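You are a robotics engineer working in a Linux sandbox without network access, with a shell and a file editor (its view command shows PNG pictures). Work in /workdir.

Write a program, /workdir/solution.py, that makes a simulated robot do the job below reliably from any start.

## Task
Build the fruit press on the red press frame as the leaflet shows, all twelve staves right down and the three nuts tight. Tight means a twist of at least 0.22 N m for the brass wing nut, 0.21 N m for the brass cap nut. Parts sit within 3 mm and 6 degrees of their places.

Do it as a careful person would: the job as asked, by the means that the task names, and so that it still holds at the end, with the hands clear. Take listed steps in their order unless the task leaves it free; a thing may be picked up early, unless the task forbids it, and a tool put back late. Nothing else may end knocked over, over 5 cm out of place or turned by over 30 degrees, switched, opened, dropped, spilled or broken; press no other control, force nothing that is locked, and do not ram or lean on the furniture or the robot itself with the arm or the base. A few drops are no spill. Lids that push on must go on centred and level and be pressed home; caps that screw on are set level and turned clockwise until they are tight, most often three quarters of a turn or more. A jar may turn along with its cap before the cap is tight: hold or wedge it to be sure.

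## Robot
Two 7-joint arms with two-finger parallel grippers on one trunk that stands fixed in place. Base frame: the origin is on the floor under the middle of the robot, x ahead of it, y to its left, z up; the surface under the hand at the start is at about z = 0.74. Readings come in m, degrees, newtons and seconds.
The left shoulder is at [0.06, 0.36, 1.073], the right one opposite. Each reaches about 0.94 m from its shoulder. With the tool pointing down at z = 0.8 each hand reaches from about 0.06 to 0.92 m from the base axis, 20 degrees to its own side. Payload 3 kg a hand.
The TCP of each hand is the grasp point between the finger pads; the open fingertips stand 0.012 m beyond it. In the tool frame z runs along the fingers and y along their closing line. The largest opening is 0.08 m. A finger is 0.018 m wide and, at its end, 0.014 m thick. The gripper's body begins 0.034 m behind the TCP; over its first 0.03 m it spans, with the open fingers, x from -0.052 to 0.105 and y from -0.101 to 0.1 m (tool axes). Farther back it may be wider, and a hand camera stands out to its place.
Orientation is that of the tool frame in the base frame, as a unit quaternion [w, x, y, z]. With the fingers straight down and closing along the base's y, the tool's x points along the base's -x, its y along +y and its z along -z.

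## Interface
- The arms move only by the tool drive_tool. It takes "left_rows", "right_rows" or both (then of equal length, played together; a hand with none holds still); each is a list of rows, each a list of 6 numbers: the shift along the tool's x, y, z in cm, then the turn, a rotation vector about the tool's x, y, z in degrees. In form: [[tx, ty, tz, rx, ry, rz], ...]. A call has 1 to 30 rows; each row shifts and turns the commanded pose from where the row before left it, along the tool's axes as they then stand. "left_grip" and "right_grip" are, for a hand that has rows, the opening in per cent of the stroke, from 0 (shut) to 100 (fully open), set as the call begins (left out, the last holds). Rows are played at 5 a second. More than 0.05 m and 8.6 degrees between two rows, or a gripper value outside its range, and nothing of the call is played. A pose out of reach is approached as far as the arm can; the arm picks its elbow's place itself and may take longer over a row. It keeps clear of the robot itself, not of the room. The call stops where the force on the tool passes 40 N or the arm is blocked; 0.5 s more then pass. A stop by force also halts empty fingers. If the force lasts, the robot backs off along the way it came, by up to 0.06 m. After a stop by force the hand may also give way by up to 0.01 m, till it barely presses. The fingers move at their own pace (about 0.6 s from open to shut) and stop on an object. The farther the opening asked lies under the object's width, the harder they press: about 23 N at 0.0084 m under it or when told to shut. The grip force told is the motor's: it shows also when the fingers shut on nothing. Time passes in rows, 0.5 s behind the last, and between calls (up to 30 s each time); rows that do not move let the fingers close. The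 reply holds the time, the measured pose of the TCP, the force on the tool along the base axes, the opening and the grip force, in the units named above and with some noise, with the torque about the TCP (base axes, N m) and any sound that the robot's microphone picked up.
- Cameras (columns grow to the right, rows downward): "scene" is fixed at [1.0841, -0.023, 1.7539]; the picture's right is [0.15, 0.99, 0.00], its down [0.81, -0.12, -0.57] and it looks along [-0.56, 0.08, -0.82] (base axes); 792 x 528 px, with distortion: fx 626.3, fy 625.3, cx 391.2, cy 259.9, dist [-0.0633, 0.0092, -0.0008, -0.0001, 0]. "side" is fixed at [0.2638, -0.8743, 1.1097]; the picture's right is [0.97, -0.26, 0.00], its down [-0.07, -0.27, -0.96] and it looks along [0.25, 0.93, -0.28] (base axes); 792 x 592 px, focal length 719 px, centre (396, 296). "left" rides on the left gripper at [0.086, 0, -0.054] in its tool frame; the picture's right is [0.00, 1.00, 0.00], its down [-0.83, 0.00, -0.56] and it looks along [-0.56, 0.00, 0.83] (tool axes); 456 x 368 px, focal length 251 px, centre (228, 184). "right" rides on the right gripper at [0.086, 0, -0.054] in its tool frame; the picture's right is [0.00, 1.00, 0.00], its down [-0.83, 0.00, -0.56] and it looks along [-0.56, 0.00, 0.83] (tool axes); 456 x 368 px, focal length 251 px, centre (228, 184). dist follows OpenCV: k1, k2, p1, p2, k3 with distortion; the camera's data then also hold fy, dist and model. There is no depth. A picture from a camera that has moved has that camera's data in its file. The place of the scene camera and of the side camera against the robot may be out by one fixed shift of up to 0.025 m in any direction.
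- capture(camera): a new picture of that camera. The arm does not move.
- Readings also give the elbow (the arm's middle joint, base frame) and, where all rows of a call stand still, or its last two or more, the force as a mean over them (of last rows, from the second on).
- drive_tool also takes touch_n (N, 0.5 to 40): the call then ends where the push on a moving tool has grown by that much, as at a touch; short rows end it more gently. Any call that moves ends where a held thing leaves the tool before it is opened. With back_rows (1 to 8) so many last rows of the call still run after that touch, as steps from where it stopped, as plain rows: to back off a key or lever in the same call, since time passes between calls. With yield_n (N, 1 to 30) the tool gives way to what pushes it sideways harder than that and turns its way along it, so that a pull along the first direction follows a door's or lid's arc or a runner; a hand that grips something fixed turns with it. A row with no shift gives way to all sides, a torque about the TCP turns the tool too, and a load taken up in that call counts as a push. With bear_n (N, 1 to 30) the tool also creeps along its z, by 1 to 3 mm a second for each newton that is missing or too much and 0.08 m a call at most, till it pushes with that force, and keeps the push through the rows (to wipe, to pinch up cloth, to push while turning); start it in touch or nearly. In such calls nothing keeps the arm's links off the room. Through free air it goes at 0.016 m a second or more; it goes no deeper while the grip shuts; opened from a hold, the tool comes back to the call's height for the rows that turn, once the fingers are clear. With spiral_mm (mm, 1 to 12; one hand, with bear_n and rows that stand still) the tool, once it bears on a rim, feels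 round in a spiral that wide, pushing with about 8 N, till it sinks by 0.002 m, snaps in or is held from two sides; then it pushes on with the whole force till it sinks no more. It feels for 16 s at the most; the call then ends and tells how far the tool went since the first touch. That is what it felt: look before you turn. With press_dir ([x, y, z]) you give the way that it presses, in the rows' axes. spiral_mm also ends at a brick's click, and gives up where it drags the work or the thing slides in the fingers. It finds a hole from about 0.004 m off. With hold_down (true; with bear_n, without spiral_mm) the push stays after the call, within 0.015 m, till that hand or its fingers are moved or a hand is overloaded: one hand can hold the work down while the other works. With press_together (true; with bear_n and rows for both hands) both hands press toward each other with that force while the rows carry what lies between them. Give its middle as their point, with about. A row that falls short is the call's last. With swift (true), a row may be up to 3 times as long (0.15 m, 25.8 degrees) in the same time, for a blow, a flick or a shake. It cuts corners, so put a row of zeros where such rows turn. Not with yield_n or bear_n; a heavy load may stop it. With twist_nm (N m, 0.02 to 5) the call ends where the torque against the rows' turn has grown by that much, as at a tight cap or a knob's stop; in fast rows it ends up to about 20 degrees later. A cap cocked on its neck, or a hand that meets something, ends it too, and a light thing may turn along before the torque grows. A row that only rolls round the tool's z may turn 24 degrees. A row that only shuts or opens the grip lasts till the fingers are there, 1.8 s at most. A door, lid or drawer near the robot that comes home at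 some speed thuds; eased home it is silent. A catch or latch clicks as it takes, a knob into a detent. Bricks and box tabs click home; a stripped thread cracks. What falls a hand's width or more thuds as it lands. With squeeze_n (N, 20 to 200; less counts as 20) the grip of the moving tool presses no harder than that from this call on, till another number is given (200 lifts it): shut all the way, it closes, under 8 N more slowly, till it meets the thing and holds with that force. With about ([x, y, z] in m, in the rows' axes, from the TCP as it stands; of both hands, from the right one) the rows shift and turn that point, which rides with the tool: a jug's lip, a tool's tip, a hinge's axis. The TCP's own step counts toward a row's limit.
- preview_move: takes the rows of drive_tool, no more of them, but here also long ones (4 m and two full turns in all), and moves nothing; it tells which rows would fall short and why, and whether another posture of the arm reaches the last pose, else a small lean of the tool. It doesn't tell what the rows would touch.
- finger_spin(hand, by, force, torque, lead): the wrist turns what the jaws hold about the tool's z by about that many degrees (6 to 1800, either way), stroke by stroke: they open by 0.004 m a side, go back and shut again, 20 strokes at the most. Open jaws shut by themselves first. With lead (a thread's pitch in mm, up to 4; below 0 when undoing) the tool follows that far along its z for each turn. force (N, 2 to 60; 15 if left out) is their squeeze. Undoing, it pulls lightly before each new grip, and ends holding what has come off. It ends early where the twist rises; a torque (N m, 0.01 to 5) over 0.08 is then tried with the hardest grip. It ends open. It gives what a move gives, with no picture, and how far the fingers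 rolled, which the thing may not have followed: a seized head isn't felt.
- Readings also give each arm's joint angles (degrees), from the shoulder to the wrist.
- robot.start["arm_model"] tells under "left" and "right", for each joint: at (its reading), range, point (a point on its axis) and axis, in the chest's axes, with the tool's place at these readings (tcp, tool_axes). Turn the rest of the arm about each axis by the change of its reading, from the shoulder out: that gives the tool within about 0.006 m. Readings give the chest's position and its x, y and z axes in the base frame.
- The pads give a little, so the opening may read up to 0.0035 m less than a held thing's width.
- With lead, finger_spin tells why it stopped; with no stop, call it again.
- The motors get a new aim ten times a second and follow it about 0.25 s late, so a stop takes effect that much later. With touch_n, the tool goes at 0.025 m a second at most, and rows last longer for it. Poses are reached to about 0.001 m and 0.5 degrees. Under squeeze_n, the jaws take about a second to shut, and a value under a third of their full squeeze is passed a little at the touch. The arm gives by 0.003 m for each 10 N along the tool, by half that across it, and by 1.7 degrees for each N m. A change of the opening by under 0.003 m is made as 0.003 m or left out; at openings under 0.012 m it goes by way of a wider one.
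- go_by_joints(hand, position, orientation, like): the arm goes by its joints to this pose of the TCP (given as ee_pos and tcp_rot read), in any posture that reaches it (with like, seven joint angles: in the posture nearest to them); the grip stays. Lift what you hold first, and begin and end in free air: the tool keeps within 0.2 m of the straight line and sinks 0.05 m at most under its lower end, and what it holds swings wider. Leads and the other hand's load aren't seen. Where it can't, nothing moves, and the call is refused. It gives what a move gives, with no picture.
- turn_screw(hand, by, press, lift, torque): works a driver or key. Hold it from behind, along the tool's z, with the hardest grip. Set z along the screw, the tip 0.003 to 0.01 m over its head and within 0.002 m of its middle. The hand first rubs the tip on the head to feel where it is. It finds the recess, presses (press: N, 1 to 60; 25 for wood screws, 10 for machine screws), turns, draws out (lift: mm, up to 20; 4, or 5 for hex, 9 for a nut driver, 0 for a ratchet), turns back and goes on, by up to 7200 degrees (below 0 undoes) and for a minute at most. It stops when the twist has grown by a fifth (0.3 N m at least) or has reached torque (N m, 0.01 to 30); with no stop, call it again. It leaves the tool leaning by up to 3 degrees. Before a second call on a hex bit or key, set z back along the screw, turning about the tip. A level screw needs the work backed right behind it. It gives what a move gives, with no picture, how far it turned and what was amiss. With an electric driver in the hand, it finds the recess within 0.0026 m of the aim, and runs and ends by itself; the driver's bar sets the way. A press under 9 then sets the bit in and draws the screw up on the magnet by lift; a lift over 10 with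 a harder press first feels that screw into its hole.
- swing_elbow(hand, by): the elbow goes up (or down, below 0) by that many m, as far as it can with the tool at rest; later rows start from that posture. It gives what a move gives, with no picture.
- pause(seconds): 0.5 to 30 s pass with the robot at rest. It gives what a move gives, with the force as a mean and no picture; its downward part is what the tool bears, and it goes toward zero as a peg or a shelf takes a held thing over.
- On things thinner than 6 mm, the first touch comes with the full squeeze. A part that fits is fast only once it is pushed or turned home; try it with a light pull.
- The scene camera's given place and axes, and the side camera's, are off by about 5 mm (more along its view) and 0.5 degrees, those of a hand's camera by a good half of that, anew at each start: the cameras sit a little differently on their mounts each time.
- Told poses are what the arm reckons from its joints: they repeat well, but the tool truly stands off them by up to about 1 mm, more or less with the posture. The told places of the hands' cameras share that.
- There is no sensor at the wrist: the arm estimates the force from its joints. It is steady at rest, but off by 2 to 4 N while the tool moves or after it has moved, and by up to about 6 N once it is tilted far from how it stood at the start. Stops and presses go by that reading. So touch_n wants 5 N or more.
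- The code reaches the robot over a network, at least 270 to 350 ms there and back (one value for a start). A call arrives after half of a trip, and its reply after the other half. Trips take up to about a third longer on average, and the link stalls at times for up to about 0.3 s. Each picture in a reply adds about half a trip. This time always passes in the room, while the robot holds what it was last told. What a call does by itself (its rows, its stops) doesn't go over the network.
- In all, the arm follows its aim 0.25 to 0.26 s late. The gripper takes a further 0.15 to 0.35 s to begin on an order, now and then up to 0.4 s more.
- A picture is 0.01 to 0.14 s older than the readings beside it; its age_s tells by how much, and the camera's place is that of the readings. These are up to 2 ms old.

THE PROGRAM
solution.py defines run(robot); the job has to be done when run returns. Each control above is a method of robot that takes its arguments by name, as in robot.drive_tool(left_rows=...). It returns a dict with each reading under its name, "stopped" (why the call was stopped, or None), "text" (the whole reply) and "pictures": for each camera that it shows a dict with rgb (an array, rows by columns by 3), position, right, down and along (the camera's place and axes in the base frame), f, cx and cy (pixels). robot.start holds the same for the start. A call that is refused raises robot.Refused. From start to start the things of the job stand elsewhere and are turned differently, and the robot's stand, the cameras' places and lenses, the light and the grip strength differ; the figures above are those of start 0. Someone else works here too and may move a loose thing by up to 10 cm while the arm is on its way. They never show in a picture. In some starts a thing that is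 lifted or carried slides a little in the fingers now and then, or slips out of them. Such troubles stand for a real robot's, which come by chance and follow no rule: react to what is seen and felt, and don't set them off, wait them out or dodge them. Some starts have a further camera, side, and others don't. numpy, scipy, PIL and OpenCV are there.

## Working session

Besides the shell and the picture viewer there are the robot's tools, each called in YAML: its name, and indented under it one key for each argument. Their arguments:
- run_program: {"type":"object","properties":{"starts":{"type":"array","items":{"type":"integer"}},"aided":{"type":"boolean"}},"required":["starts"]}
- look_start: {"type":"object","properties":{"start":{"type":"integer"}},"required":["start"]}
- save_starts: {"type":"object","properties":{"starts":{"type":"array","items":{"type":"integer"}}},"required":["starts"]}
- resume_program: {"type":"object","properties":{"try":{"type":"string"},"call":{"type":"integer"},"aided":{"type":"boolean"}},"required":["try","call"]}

Start 0 reads:
time: 0.0
left_ee_pos: [0.5159, 0.3955, 1.1357]
left_tcp_rot: [-0.001, 0.0, 1.0, 0.0]
left_force: [0.0, 0.0, 0.0]
left_ft_torque: [0.0, 0.0, 0.0]
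left_finger_gap: 0.0799
left_grasp_force: 0.1
left_joint angles: [-4.1, -18.0, -0.3, 128.4, -0.1, 69.7, -4.4]
left_elbow: [0.0408, 0.359, 1.399]
right_ee_pos: [0.5366, -0.144, 1.1071]
right_tcp_rot: [0.0, 0.0, 1.0, 0.0]
right_force: [0.0, 0.0, 0.0]
right_ft_torque: [0.0, 0.0, 0.0]
right_finger_gap: 0.0799
right_grasp_force: 0.0
right_joint angles: [18.9, -5.7, 5.3, 119.7, 0.6, 65.9, 23.9]
right_elbow: [0.1048, -0.3359, 1.3959]
chest position: [-0.0001, -0.0001, 1.0731]
chest axes: [[1.0, -0.0002, 0.0], [0.0002, 1.0, 0.0], [0.0, 0.0, 1.0]]
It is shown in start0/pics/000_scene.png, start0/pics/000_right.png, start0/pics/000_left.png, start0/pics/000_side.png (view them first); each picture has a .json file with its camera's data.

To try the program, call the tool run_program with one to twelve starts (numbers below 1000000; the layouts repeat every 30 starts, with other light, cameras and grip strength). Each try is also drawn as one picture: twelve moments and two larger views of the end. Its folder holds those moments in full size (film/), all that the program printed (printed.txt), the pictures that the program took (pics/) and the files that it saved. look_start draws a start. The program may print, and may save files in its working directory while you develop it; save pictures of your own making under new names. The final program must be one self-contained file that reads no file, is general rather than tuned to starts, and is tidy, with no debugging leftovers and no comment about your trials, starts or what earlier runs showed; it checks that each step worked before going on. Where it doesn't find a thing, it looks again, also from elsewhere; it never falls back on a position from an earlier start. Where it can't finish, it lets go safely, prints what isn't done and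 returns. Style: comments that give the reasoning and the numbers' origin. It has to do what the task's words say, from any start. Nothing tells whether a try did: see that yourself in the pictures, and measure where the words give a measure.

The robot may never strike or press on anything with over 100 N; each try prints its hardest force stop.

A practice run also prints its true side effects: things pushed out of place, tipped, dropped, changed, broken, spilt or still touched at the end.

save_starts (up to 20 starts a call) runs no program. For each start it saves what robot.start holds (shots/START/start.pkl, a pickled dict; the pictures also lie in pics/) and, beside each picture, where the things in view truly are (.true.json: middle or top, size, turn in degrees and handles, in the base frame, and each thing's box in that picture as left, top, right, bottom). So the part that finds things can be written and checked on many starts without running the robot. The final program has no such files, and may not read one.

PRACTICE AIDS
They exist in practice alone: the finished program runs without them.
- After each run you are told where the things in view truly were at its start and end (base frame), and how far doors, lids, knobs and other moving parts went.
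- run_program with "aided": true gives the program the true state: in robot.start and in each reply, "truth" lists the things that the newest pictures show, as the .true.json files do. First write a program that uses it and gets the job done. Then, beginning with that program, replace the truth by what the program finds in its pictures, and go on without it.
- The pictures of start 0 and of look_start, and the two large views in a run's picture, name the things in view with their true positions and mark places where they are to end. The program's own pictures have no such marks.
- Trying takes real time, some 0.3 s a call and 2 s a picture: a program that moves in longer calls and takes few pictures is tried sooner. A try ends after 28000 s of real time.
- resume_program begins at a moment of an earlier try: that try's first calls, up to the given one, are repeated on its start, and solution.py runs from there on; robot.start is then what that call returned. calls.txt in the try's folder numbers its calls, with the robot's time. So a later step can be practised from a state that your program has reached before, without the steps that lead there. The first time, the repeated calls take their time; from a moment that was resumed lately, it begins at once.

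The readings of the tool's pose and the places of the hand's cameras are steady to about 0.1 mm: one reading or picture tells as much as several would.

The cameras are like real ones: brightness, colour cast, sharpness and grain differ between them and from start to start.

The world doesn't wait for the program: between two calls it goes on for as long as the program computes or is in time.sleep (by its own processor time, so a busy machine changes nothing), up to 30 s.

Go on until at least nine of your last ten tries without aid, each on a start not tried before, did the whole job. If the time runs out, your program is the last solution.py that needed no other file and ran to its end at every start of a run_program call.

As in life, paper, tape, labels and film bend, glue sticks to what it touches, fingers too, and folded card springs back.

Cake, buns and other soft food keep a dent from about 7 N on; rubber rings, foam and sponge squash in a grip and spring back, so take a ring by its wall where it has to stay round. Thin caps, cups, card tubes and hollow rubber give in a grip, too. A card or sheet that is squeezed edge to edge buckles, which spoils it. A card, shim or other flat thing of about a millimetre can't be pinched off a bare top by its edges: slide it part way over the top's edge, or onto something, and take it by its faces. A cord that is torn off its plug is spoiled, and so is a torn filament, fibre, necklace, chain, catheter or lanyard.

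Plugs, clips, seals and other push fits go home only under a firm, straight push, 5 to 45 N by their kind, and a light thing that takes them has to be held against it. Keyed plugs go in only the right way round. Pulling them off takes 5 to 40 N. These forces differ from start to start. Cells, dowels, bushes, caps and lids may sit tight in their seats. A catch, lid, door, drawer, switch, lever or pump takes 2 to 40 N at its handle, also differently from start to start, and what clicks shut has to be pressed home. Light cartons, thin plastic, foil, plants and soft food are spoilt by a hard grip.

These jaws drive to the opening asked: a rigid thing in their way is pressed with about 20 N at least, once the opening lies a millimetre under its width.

```bash
cd /workdir; ls -laR . | head -50; for f in start0/pics/*.json; do echo $f; cat $f; echo; done; nproc; free -g; python3 -c "import numpy, scipy, cv2, PIL; print(numpy.__version__, scipy.__version__, cv2.__version__, PIL.__version__)"; python3 --version; pip list 2>/dev/null
```

```text
.:
total 16
drwxr-xr-x  4 agent agent 4096 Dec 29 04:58 .
drwxr-xr-x 22 root  root  4096 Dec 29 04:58 ..
drwxr-xr-x  2 agent agent 4096 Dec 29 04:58 pics
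drwxr-xr-x  3 agent agent 4096 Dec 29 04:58 start0

./pics:
total 8
drwxr-xr-x 2 agent agent 4096 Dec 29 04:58 .
drwxr-xr-x 4 agent agent 4096 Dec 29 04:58 ..

./start0:
total 12
drwxr-xr-x 3 agent agent 4096 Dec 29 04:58 .
drwxr-xr-x 4 agent agent 4096 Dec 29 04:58 ..
drwxr-xr-x 2 agent agent 4096 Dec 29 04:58 pics

./start0/pics:
total 1752
drwxr-xr-x 2 agent agent   4096 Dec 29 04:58 .
drwxr-xr-x 3 agent agent   4096 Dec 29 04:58 ..
-rw-r--r-- 1 agent agent    193 Jan  1  1970 000_left.json
-rw-r--r-- 1 agent agent 247828 Jan  1  1970 000_left.png
-rw-r--r-- 1 agent agent    196 Jan  1  1970 000_right.json
-rw-r--r-- 1 agent agent 223797 Jan  1  1970 000_right.png
-rw-r--r-- 1 agent agent    276 Jan  1  1970 000_scene.json
-rw-r--r-- 1 agent agent 567454 Jan  1  1970 000_scene.png
-rw-r--r-- 1 agent agent    195 Jan  1  1970 000_side.json
-rw-r--r-- 1 agent agent 721715 Jan  1  1970 000_side.png
start0/pics/000_left.json
{"position": [0.4298, 0.3963, 1.191], "right": [0.0007, 1.0, 0.0017], "down": [0.8268, -0.0016, 0.5626], "along": [0.5626, 0.001, -0.8268], "f": 251.1, "cx": 228.0, "cy": 184.0, "age_s": 0.032}
start0/pics/000_right.json
{"position": [0.4498, -0.1436, 1.1612], "right": [0.0002, 1.0, 0.0019], "down": [0.8261, -0.0012, 0.5635], "along": [0.5635, 0.0015, -0.8261], "f": 251.1, "cx": 228.0, "cy": 184.0, "age_s": 0.049}
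start0/pics/000_scene.json
{"position": [1.0841, -0.023, 1.7539], "right": [0.149, 0.9888, 0.0], "down": [0.8133, -0.1225, -0.5687], "along": [-0.5624, 0.0847, -0.8225], "f": 626.3, "cx": 391.2, "cy": 259.9, "fy": 625.3, "dist": [-0.0633, 0.0092, -0.0008, -0.0001, 0], "model": "radial", "age_s": 0.036}
start0/pics/000_side.json
{"position": [0.2638, -0.8743, 1.1097], "right": [0.9665, -0.2566, 0.0], "down": [-0.0718, -0.2706, -0.96], "along": [0.2463, 0.9279, -0.28], "f": 718.8, "cx": 396.0, "cy": 296.0, "age_s": 0.041}
2
               total        used        free      shared  buff/cache   available
Mem:               3           0           3           0           0           3
Swap:              0           0           0
2.3.5 1.16.1 4.12.0 12.3.0
Python 3.13.15
```

View /workdir/start0/pics/000_scene.png

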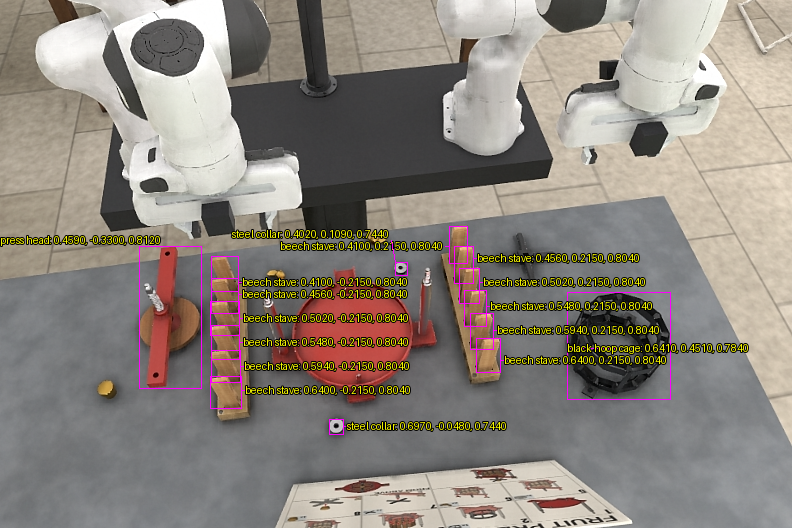

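View /workdir/start0/pics/000_right.png

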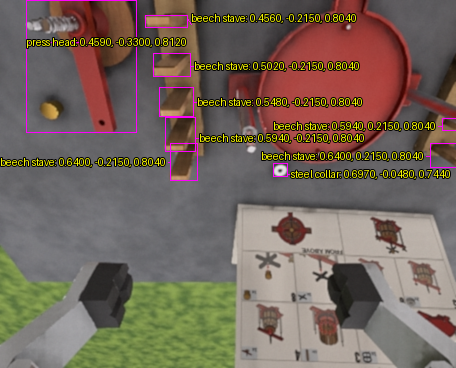

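View /workdir/start0/pics/000_left.png

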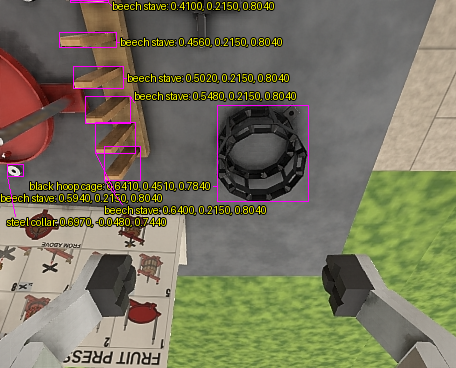

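View /workdir/start0/pics/000_side.png

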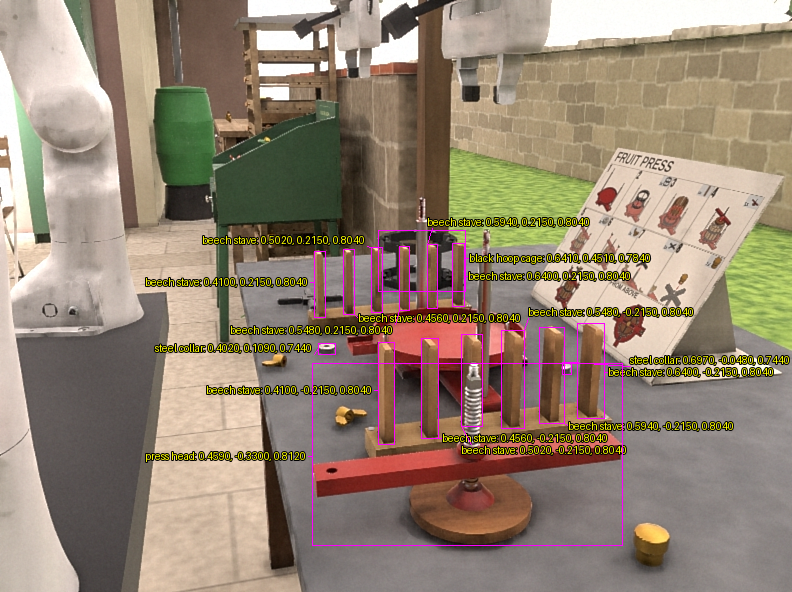

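save_starts:
  starts: [0,1,2,3,4,5,6,7,8,9,10,11,12,13,14,15,16,17,18,19]

```text
shots/0: start.pkl, pics/000_scene.true.json, pics/000_right.true.json, pics/000_left.true.json, pics/000_side.true.json
shots/1: start.pkl, pics/000_scene.true.json, pics/000_right.true.json, pics/000_left.true.json, pics/000_side.true.json
shots/2: start.pkl, pics/000_scene.true.json, pics/000_right.true.json, pics/000_left.true.json, pics/000_side.true.json
shots/3: start.pkl, pics/000_scene.true.json, pics/000_right.true.json, pics/000_left.true.json, pics/000_side.true.json
shots/4: start.pkl, pics/000_scene.true.json, pics/000_right.true.json, pics/000_left.true.json, pics/000_side.true.json
shots/5: start.pkl, pics/000_scene.true.json, pics/000_right.true.json, pics/000_left.true.json, pics/000_side.true.json
shots/6: start.pkl, pics/000_scene.true.json, pics/000_right.true.json, pics/000_left.true.json, pics/000_side.true.json
shots/7: start.pkl, pics/000_scene.true.json, pics/000_right.true.json, pics/000_left.true.json, pics/000_side.true.json
shots/8: start.pkl, pics/000_scene.true.json, pics/000_right.true.json, pics/000_left.true.json, pics/000_side.true.json
shots/9: start.pkl, pics/000_scene.true.json, pics/000_right.true.json, pics/000_left.true.json, pics/000_side.true.json
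shots/10: start.pkl, pics/000_scene.true.json, pics/000_right.true.json, pics/000_left.true.json, pics/000_side.true.json
shots/11: start.pkl, pics/000_scene.true.json, pics/000_right.true.json, pics/000_left.true.json, pics/000_side.true.json
shots/12: start.pkl, pics/000_scene.true.json, pics/000_right.true.json, pics/000_left.true.json, pics/000_side.true.json
shots/13: start.pkl, pics/000_scene.true.json, pics/000_right.true.json, pics/000_left.true.json, pics/000_side.true.json
shots/14: start.pkl, pics/000_scene.true.json, pics/000_right.true.json, pics/000_left.true.json, pics/000_side.true.json
shots/15: start.pkl, pics/000_scene.true.json, pics/000_right.true.json, pics/000_left.true.json, pics/000_side.true.json
shots/16: start.pkl, pics/000_scene.true.json, pics/000_right.true.json, pics/000_left.true.json, pics/000_side.true.json
shots/17: start.pkl, pics/000_scene.true.json, pics/000_right.true.json, pics/000_left.true.json, pics/000_side.true.json
shots/18: start.pkl, pics/000_scene.true.json, pics/000_right.true.json, pics/000_left.true.json, pics/000_side.true.json
shots/19: start.pkl, pics/000_scene.true.json, pics/000_right.true.json, pics/000_left.true.json, pics/000_side.true.json
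```

save_starts:
  starts: [20,21,22,23,24,25,26,27,28,29]

```text
shots/20: start.pkl, pics/000_scene.true.json, pics/000_right.true.json, pics/000_left.true.json, pics/000_side.true.json
shots/21: start.pkl, pics/000_scene.true.json, pics/000_right.true.json, pics/000_left.true.json, pics/000_side.true.json
shots/22: start.pkl, pics/000_scene.true.json, pics/000_right.true.json, pics/000_left.true.json, pics/000_side.true.json
shots/23: start.pkl, pics/000_scene.true.json, pics/000_right.true.json, pics/000_left.true.json, pics/000_side.true.json
shots/24: start.pkl, pics/000_scene.true.json, pics/000_right.true.json, pics/000_left.true.json, pics/000_side.true.json
shots/25: start.pkl, pics/000_scene.true.json, pics/000_right.true.json, pics/000_left.true.json, pics/000_side.true.json
shots/26: start.pkl, pics/000_scene.true.json, pics/000_right.true.json, pics/000_left.true.json, pics/000_side.true.json
shots/27: start.pkl, pics/000_scene.true.json, pics/000_right.true.json, pics/000_left.true.json, pics/000_side.true.json
shots/28: start.pkl, pics/000_scene.true.json, pics/000_right.true.json, pics/000_left.true.json, pics/000_side.true.json
shots/29: start.pkl, pics/000_scene.true.json, pics/000_right.true.json, pics/000_left.true.json, pics/000_side.true.json
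```

```bash
cd /workdir; ls -R shots/0; for c in scene right left side; do echo $c; cat shots/0/pics/000_$c.true.json; echo; done; python3 -c "
import pickle
s=pickle.load(open('shots/0/start.pkl','rb'))
for k,v in s.items():
    if k=='pictures':
        for c,p in v.items(): print(c,{a:(b if a!='rgb' else b.shape) for a,b in p.items()})
    else: print(k,repr(v))
"
```

```text
shots/0:
pics
start.pkl

shots/0/pics:
000_left.json
000_left.png
000_left.true.json
000_right.json
000_right.png
000_right.true.json
000_scene.json
000_scene.png
000_scene.true.json
000_side.json
000_side.png
000_side.true.json
scene
{"time_s": 0.0, "things": [{"name": "black hoop cage", "centre": [0.641, 0.451, 0.784], "size": [0.155, 0.194, 0.088], "yaw": 46.0, "tilt": 0, "foot_top_z": [0.74, 0.828], "box": [567, 292, 670, 399]}, {"name": "beech stave", "centre": [0.41, 0.215, 0.804], "size": [0.026, 0.01, 0.12], "yaw": -90.0, "tilt": 0, "foot_top_z": [0.744, 0.864], "box": [449, 226, 467, 263]}, {"name": "beech stave", "centre": [0.456, 0.215, 0.804], "size": [0.026, 0.01, 0.12], "yaw": -90.0, "tilt": 0, "foot_top_z": [0.744, 0.864], "box": [454, 246, 473, 283]}, {"name": "beech stave", "centre": [0.502, 0.215, 0.804], "size": [0.026, 0.01, 0.12], "yaw": -90.0, "tilt": 0, "foot_top_z": [0.744, 0.864], "box": [459, 268, 479, 303]}, {"name": "beech stave", "centre": [0.548, 0.215, 0.804], "size": [0.026, 0.01, 0.12], "yaw": -90.0, "tilt": 0, "foot_top_z": [0.744, 0.864], "box": [464, 290, 486, 326]}, {"name": "beech stave", "centre": [0.594, 0.215, 0.804], "size": [0.026, 0.01, 0.12], "yaw": -90.0, "tilt": 0, "foot_top_z": [0.744, 0.864], "box": [470, 313, 493, 349]}, {"name": "beech stave", "centre": [0.64, 0.215, 0.804], "size": [0.026, 0.01, 0.12], "yaw": -90.0, "tilt": 0, "foot_top_z": [0.744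, 0.864], "box": [476, 338, 500, 372]}, {"name": "beech stave", "centre": [0.41, -0.215, 0.804], "size": [0.026, 0.01, 0.12], "yaw": -90.0, "tilt": 0, "foot_top_z": [0.744, 0.864], "box": [211, 256, 238, 291]}, {"name": "beech stave", "centre": [0.456, -0.215, 0.804], "size": [0.026, 0.01, 0.12], "yaw": -90.0, "tilt": 0, "foot_top_z": [0.744, 0.864], "box": [211, 278, 238, 313]}, {"name": "beech stave", "centre": [0.502, -0.215, 0.804], "size": [0.026, 0.01, 0.12], "yaw": -90.0, "tilt": 0, "foot_top_z": [0.744, 0.864], "box": [210, 301, 239, 335]}, {"name": "beech stave", "centre": [0.548, -0.215, 0.804], "size": [0.026, 0.01, 0.12], "yaw": -90.0, "tilt": 0, "foot_top_z": [0.744, 0.864], "box": [211, 325, 239, 359]}, {"name": "beech stave", "centre": [0.594, -0.215, 0.804], "size": [0.026, 0.01, 0.12], "yaw": -90.0, "tilt": 0, "foot_top_z": [0.744, 0.864], "box": [211, 350, 240, 382]}, {"name": "beech stave", "centre": [0.64, -0.215, 0.804], "size": [0.026, 0.01, 0.12], "yaw": -90.0, "tilt": 0, "foot_top_z": [0.744, 0.864], "box": [210, 376, 241, 408]}, {"name": "press head", "centre": [0.459, -0.33, 0.812], "size": [0.28, 0.11, 0.144], "yaw": -2.0, "tilt": 0, "foot_top_z": [0.74, 0.883], "box": [139, 246, 201, 388]}, {"name": "steel collar", "centre": [0.402, 0.109, 0.744], "size": [0.024, 0.024, 0.008], "yaw": -15.0, "tilt": 0, "foot_top_z": [0.74, 0.748], "box": [395, 262, 407, 275]}, {"name": "steel collar", "centre": [0.697, -0.048, 0.744], "size": [0.024, 0.024, 0.008], "yaw": 172.0, "tilt": 0, "foot_top_z": [0.74, 0.748], "box": [329, 419, 343, 434]}]}
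right
{"time_s": 0.0, "things": [{"name": "black hoop cage", "centre": [0.641, 0.451, 0.784], "size": [0.155, 0.194, 0.088], "yaw": 46.0, "tilt": 0, "foot_top_z": [0.74, 0.828]}, {"name": "beech stave", "centre": [0.41, 0.215, 0.804], "size": [0.026, 0.01, 0.12], "yaw": -90.0, "tilt": 0, "foot_top_z": [0.744, 0.864]}, {"name": "beech stave", "centre": [0.456, 0.215, 0.804], "size": [0.026, 0.01, 0.12], "yaw": -90.0, "tilt": 0, "foot_top_z": [0.744, 0.864]}, {"name": "beech stave", "centre": [0.502, 0.215, 0.804], "size": [0.026, 0.01, 0.12], "yaw": -90.0, "tilt": 0, "foot_top_z": [0.744, 0.864]}, {"name": "beech stave", "centre": [0.548, 0.215, 0.804], "size": [0.026, 0.01, 0.12], "yaw": -90.0, "tilt": 0, "foot_top_z": [0.744, 0.864]}, {"name": "beech stave", "centre": [0.594, 0.215, 0.804], "size": [0.026, 0.01, 0.12], "yaw": -90.0, "tilt": 0, "foot_top_z": [0.744, 0.864], "box": [442, 118, 456, 130]}, {"name": "beech stave", "centre": [0.64, 0.215, 0.804], "size": [0.026, 0.01, 0.12], "yaw": -90.0, "tilt": 0, "foot_top_z": [0.744, 0.864], "box": [430, 143, 456, 167]}, {"name": "beech stave", "centre": [0.41, -0.215, 0.804], "size": [0.026, 0.01, 0.12], "yaw": -90.0, "tilt": 0, "foot_top_z": [0.744, 0.864]}, {"name": "beech stave", "centre": [0.456, -0.215, 0.804], "size": [0.026, 0.01, 0.12], "yaw": -90.0, "tilt": 0, "foot_top_z": [0.744, 0.864], "box": [145, 15, 187, 27]}, {"name": "beech stave", "centre": [0.502, -0.215, 0.804], "size": [0.026, 0.01, 0.12], "yaw": -90.0, "tilt": 0, "foot_top_z": [0.744, 0.864], "box": [153, 53, 190, 76]}, {"name": "beech stave", "centre": [0.548, -0.215, 0.804], "size": [0.026, 0.01, 0.12], "yaw": -90.0, "tilt": 0, "foot_top_z": [0.744, 0.864], "box": [159, 87, 193, 116]}, {"name": "beech stave", "centre": [0.594, -0.215, 0.804], "size":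 [0.026, 0.01, 0.12], "yaw": -90.0, "tilt": 0, "foot_top_z": [0.744, 0.864], "box": [165, 117, 195, 151]}, {"name": "beech stave", "centre": [0.64, -0.215, 0.804], "size": [0.026, 0.01, 0.12], "yaw": -90.0, "tilt": 0, "foot_top_z": [0.744, 0.864], "box": [170, 143, 197, 180]}, {"name": "press head", "centre": [0.459, -0.33, 0.812], "size": [0.28, 0.11, 0.144], "yaw": -2.0, "tilt": 0, "foot_top_z": [0.74, 0.883], "box": [26, 0, 136, 132]}, {"name": "steel collar", "centre": [0.402, 0.109, 0.744], "size": [0.024, 0.024, 0.008], "yaw": -15.0, "tilt": 0, "foot_top_z": [0.74, 0.748]}, {"name": "steel collar", "centre": [0.697, -0.048, 0.744], "size": [0.024, 0.024, 0.008], "yaw": 172.0, "tilt": 0, "foot_top_z": [0.74, 0.748], "box": [273, 163, 287, 176]}]}
left
{"time_s": 0.0, "things": [{"name": "black hoop cage", "centre": [0.641, 0.451, 0.784], "size": [0.155, 0.194, 0.088], "yaw": 46.0, "tilt": 0, "foot_top_z": [0.74, 0.828], "box": [217, 105, 308, 201]}, {"name": "beech stave", "centre": [0.41, 0.215, 0.804], "size": [0.026, 0.01, 0.12], "yaw": -90.0, "tilt": 0, "foot_top_z": [0.744, 0.864], "box": [70, 0, 108, 2]}, {"name": "beech stave", "centre": [0.456, 0.215, 0.804], "size": [0.026, 0.01, 0.12], "yaw": -90.0, "tilt": 0, "foot_top_z": [0.744, 0.864], "box": [59, 32, 116, 47]}, {"name": "beech stave", "centre": [0.502, 0.215, 0.804], "size": [0.026, 0.01, 0.12], "yaw": -90.0, "tilt": 0, "foot_top_z": [0.744, 0.864], "box": [73, 66, 123, 88]}, {"name": "beech stave", "centre": [0.548, 0.215, 0.804], "size": [0.026, 0.01, 0.12], "yaw": -90.0, "tilt": 0, "foot_top_z": [0.744, 0.864], "box": [85, 96, 130, 123]}, {"name": "beech stave", "centre": [0.594, 0.215, 0.804], "size": [0.026, 0.01, 0.12], "yaw": -90.0, "tilt": 0, "foot_top_z": [0.744, 0.864], "box": [95, 122, 135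, 153]}, {"name": "beech stave", "centre": [0.64, 0.215, 0.804], "size": [0.026, 0.01, 0.12], "yaw": -90.0, "tilt": 0, "foot_top_z": [0.744, 0.864], "box": [104, 146, 140, 180]}, {"name": "beech stave", "centre": [0.41, -0.215, 0.804], "size": [0.026, 0.01, 0.12], "yaw": -90.0, "tilt": 0, "foot_top_z": [0.744, 0.864]}, {"name": "beech stave", "centre": [0.456, -0.215, 0.804], "size": [0.026, 0.01, 0.12], "yaw": -90.0, "tilt": 0, "foot_top_z": [0.744, 0.864]}, {"name": "beech stave", "centre": [0.502, -0.215, 0.804], "size": [0.026, 0.01, 0.12], "yaw": -90.0, "tilt": 0, "foot_top_z": [0.744, 0.864]}, {"name": "beech stave", "centre": [0.548, -0.215, 0.804], "size": [0.026, 0.01, 0.12], "yaw": -90.0, "tilt": 0, "foot_top_z": [0.744, 0.864]}, {"name": "beech stave", "centre": [0.594, -0.215, 0.804], "size": [0.026, 0.01, 0.12], "yaw": -90.0, "tilt": 0, "foot_top_z": [0.744, 0.864]}, {"name": "beech stave", "centre": [0.64, -0.215, 0.804], "size": [0.026, 0.01, 0.12], "yaw": -90.0, "tilt": 0, "foot_top_z": [0.744, 0.864]}, {"name": "press head", "centre": [0.459, -0.33, 0.812], "size": [0.28, 0.11, 0.144], "yaw": -2.0, "tilt": 0, "foot_top_z": [0.74, 0.883]}, {"name": "steel collar", "centre": [0.402, 0.109, 0.744], "size": [0.024, 0.024, 0.008], "yaw": -15.0, "tilt": 0, "foot_top_z": [0.74, 0.748]}, {"name": "steel collar", "centre": [0.697, -0.048, 0.744], "size": [0.024, 0.024, 0.008], "yaw": 172.0, "tilt": 0, "foot_top_z": [0.74, 0.748], "box": [7, 164, 23, 176]}]}
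side
{"time_s": 0.0, "things": [{"name": "black hoop cage", "centre": [0.641, 0.451, 0.784], "size": [0.155, 0.194, 0.088], "yaw": 46.0, "tilt": 0, "foot_top_z": [0.74, 0.828], "box": [378, 230, 465, 291]}, {"name": "beech stave", "centre": [0.41, 0.215, 0.804], "size": [0.026, 0.01, 0.12], "yaw": -90.0, "tilt": 0, "foot_top_z": [0.744, 0.864], "box": [314, 251, 325, 317]}, {"name": "beech stave", "centre": [0.456, 0.215, 0.804], "size": [0.026, 0.01, 0.12], "yaw": -90.0, "tilt": 0, "foot_top_z": [0.744, 0.864], "box": [343, 249, 354, 314]}, {"name": "beech stave", "centre": [0.502, 0.215, 0.804], "size": [0.026, 0.01, 0.12], "yaw": -90.0, "tilt": 0, "foot_top_z": [0.744, 0.864], "box": [371, 247, 382, 312]}, {"name": "beech stave", "centre": [0.548, 0.215, 0.804], "size": [0.026, 0.01, 0.12], "yaw": -90.0, "tilt": 0, "foot_top_z": [0.744, 0.864], "box": [399, 246, 409, 310]}, {"name": "beech stave", "centre": [0.594, 0.215, 0.804], "size": [0.026, 0.01, 0.12], "yaw": -90.0, "tilt": 0, "foot_top_z": [0.744, 0.864], "box": [427, 244, 437, 308]}, {"name": "beech stave", "centre": [0.64, 0.215, 0.804], "size": [0.026, 0.01, 0.12], "yaw": -90.0, "tilt": 0, "foot_top_z": [0.744, 0.864], "box": [452, 243, 464, 306]}, {"name": "beech stave", "centre": [0.41, -0.215, 0.804], "size": [0.026, 0.01, 0.12], "yaw": -90.0, "tilt": 0, "foot_top_z": [0.744, 0.864], "box": [378, 342, 394, 444]}, {"name": "beech stave", "centre": [0.456, -0.215, 0.804], "size": [0.026, 0.01, 0.12], "yaw": -90.0, "tilt": 0, "foot_top_z": [0.744, 0.864], "box": [421, 338, 438, 438]}, {"name": "beech stave", "centre": [0.502, -0.215, 0.804], "size": [0.026, 0.01, 0.12], "yaw": -90.0, "tilt": 0, "foot_top_z": [0.744, 0.864], "box": [461, 334, 482, 426]}, {"name": "beech stave", "centre": [0.548, -0.215, 0.804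], "size": [0.026, 0.01, 0.12], "yaw": -90.0, "tilt": 0, "foot_top_z": [0.744, 0.864], "box": [501, 330, 524, 428]}, {"name": "beech stave", "centre": [0.594, -0.215, 0.804], "size": [0.026, 0.01, 0.12], "yaw": -90.0, "tilt": 0, "foot_top_z": [0.744, 0.864], "box": [539, 327, 564, 423]}, {"name": "beech stave", "centre": [0.64, -0.215, 0.804], "size": [0.026, 0.01, 0.12], "yaw": -90.0, "tilt": 0, "foot_top_z": [0.744, 0.864], "box": [577, 323, 604, 418]}, {"name": "press head", "centre": [0.459, -0.33, 0.812], "size": [0.28, 0.11, 0.144], "yaw": -2.0, "tilt": 0, "foot_top_z": [0.74, 0.883], "box": [312, 363, 622, 545]}, {"name": "steel collar", "centre": [0.402, 0.109, 0.744], "size": [0.024, 0.024, 0.008], "yaw": -15.0, "tilt": 0, "foot_top_z": [0.74, 0.748], "box": [318, 343, 335, 354]}, {"name": "steel collar", "centre": [0.697, -0.048, 0.744], "size": [0.024, 0.024, 0.008], "yaw": 172.0, "tilt": 0, "foot_top_z": [0.74, 0.748], "box": [562, 362, 571, 374]}]}
stopped None
text 'time: 0.0\nleft_ee_pos: [0.5159, 0.3955, 1.1357]\nleft_tcp_rot: [-0.001, 0.0, 1.0, 0.0]\nleft_force: [0.0, 0.0, 0.0]\nleft_ft_torque: [0.0, 0.0, 0.0]\nleft_finger_gap: 0.0799\nleft_grasp_force: 0.1\nleft_joint angles: [-4.1, -18.0, -0.3, 128.4, -0.1, 69.7, -4.4]\nleft_elbow: [0.0408, 0.359, 1.399]\nright_ee_pos: [0.5366, -0.144, 1.1071]\nright_tcp_rot: [0.0, 0.0, 1.0, 0.0]\nright_force: [0.0, 0.0, 0.0]\nright_ft_torque: [0.0, 0.0, 0.0]\nright_finger_gap: 0.0799\nright_grasp_force: 0.0\nright_joint angles: [18.9, -5.7, 5.3, 119.7, 0.6, 65.9, 23.9]\nright_elbow: [0.1048, -0.3359, 1.3959]\nchest position: [-0.0001, -0.0001, 1.0731]\nchest axes: [[1.0, -0.0002, 0.0], [0.0002, 1.0, 0.0], [0.0, 0.0, 1.0]]'
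time 0.0
left_ee_pos [0.5159, 0.3955, 1.1357]
left_tcp_rot [-0.001, 0.0, 1.0, 0.0]
left_force [0.0, 0.0, 0.0]
left_ft_torque [0.0, 0.0, 0.0]
left_finger_gap 0.0799
left_grasp_force 0.1
left_joint angles [-4.1, -18.0, -0.3, 128.4, -0.1, 69.7, -4.4]
left_elbow [0.0408, 0.359, 1.399]
right_ee_pos [0.5366, -0.144, 1.1071]
right_tcp_rot [0.0, 0.0, 1.0, 0.0]
right_force [0.0, 0.0, 0.0]
right_ft_torque [0.0, 0.0, 0.0]
right_finger_gap 0.0799
right_grasp_force 0.0
right_joint angles [18.9, -5.7, 5.3, 119.7, 0.6, 65.9, 23.9]
right_elbow [0.1048, -0.3359, 1.3959]
chest position [-0.0001, -0.0001, 1.0731]
chest axes [[1.0, -0.0002, 0.0], [0.0002, 1.0, 0.0], [0.0, 0.0, 1.0]]
scene {'position': array([ 1.0841, -0.023 ,  1.7539]), 'right': array([0.149 , 0.9888, 0.    ]), 'down': array([ 0.8133, -0.1225, -0.5687]), 'along': array([-0.5624,  0.0847, -0.8225]), 'f': 626.3, 'cx': 391.2, 'cy': 259.9, 'fy': 625.3, 'dist': array([-0.0633,  0.0092, -0.0008, -0.0001,  0.    ]), 'model': 'radial', 'age_s': 0.036, 'rgb': (528, 792, 3)}
right {'position': array([ 0.4498, -0.1436,  1.1612]), 'right': array([2.0e-04, 1.0e+00, 1.9e-03]), 'down': array([ 0.8261, -0.0012,  0.5635]), 'along': array([ 0.5635,  0.0015, -0.8261]), 'f': 251.1, 'cx': 228.0, 'cy': 184.0, 'age_s': 0.049, 'rgb': (368, 456, 3)}
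left {'position': array([0.4298, 0.3963, 1.191 ]), 'right': array([7.0e-04, 1.0e+00, 1.7e-03]), 'down': array([ 0.8268, -0.0016,  0.5626]), 'along': array([ 0.5626,  0.001 , -0.8268]), 'f': 251.1, 'cx': 228.0, 'cy': 184.0, 'age_s': 0.032, 'rgb': (368, 456, 3)}
side {'position': array([ 0.2638, -0.8743,  1.1097]), 'right': array([ 0.9665, -0.2566,  0.    ]), 'down': array([-0.0718, -0.2706, -0.96  ]), 'along': array([ 0.2463,  0.9279, -0.28  ]), 'f': 718.8, 'cx': 396.0, 'cy': 296.0, 'age_s': 0.041, 'rgb': (592, 792, 3)}
arm_model {'left': {'at': [-4.14, -18.02, -0.3, 128.35, -0.11, 69.72, -4.43], 'range': [[-164.0, 164.0], [-99.0, 99.0], [-164.0, 164.0], [6.0, 174.0], [-164.0, 164.0], [-33.0, 179.0], [-209.0, 119.0]], 'point': [[0.06, 0.36, 0.0], [0.06, 0.36, 0.0], [-0.0375, 0.3529, 0.3005], [0.0407, 0.359, 0.326], [0.4283, 0.389, 0.27], [0.4283, 0.389, 0.27], [0.5159, 0.3958, 0.1629]], 'axis': [[0.0, 0.0, -1.0], [-0.0723, 0.9974, 0.0], [0.3086, 0.0224, -0.9509], [-0.0773, 0.997, -0.0016], [-0.9349, -0.0719, 0.3475], [-0.0766, 0.9971, 0.0002], [0.001, -0.0001, 1.0]], 'slides': [False, False, False, False, False, False, False], 'tcp': [0.5158, 0.3958, 0.0629], 'tool_axes': [[-1.0, 0.0007, 0.001], [0.0007, 1.0, 0.0001], [-0.001, 0.0001, -1.0]]}, 'right': {'at': [18.87, -5.67, 5.32, 119.74, 0.58, 65.9, 23.94], 'range': [[-164.0, 164.0], [-99.0, 99.0], [-164.0, 164.0], [6.0, 174.0], [-164.0, 164.0], [-33.0, 179.0], [-209.0, 119.0]], 'point': [[0.06, -0.36, 0.0], [0.06, -0.36, 0.0], [0.0305, -0.3701, 0.3145], [0.1053, -0.3364, 0.3226], [0.4562, -0.1798, 0.2411], [0.4562, -0.1798, 0.2411], [0.5366, -0.1441, 0.1341]], 'axis': [[0.0, 0.0, 1.0], [-0.3235, 0.9462, 0.0], [-0.0935, -0.032, 0.9951], [-0.4095, 0.9123, -0.0092], [0.8344, 0.3704, -0.4083], [-0.4057, 0.914, 0.0001], [0.0001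, 0.0001, -1.0]], 'slides': [False, False, False, False, False, False, False], 'tcp': [0.5366, -0.144, 0.0341], 'tool_axes': [[-1.0, 0.0002, -0.0001], [0.0002, 1.0, 0.0001], [0.0001, 0.0001, -1.0]]}}
```

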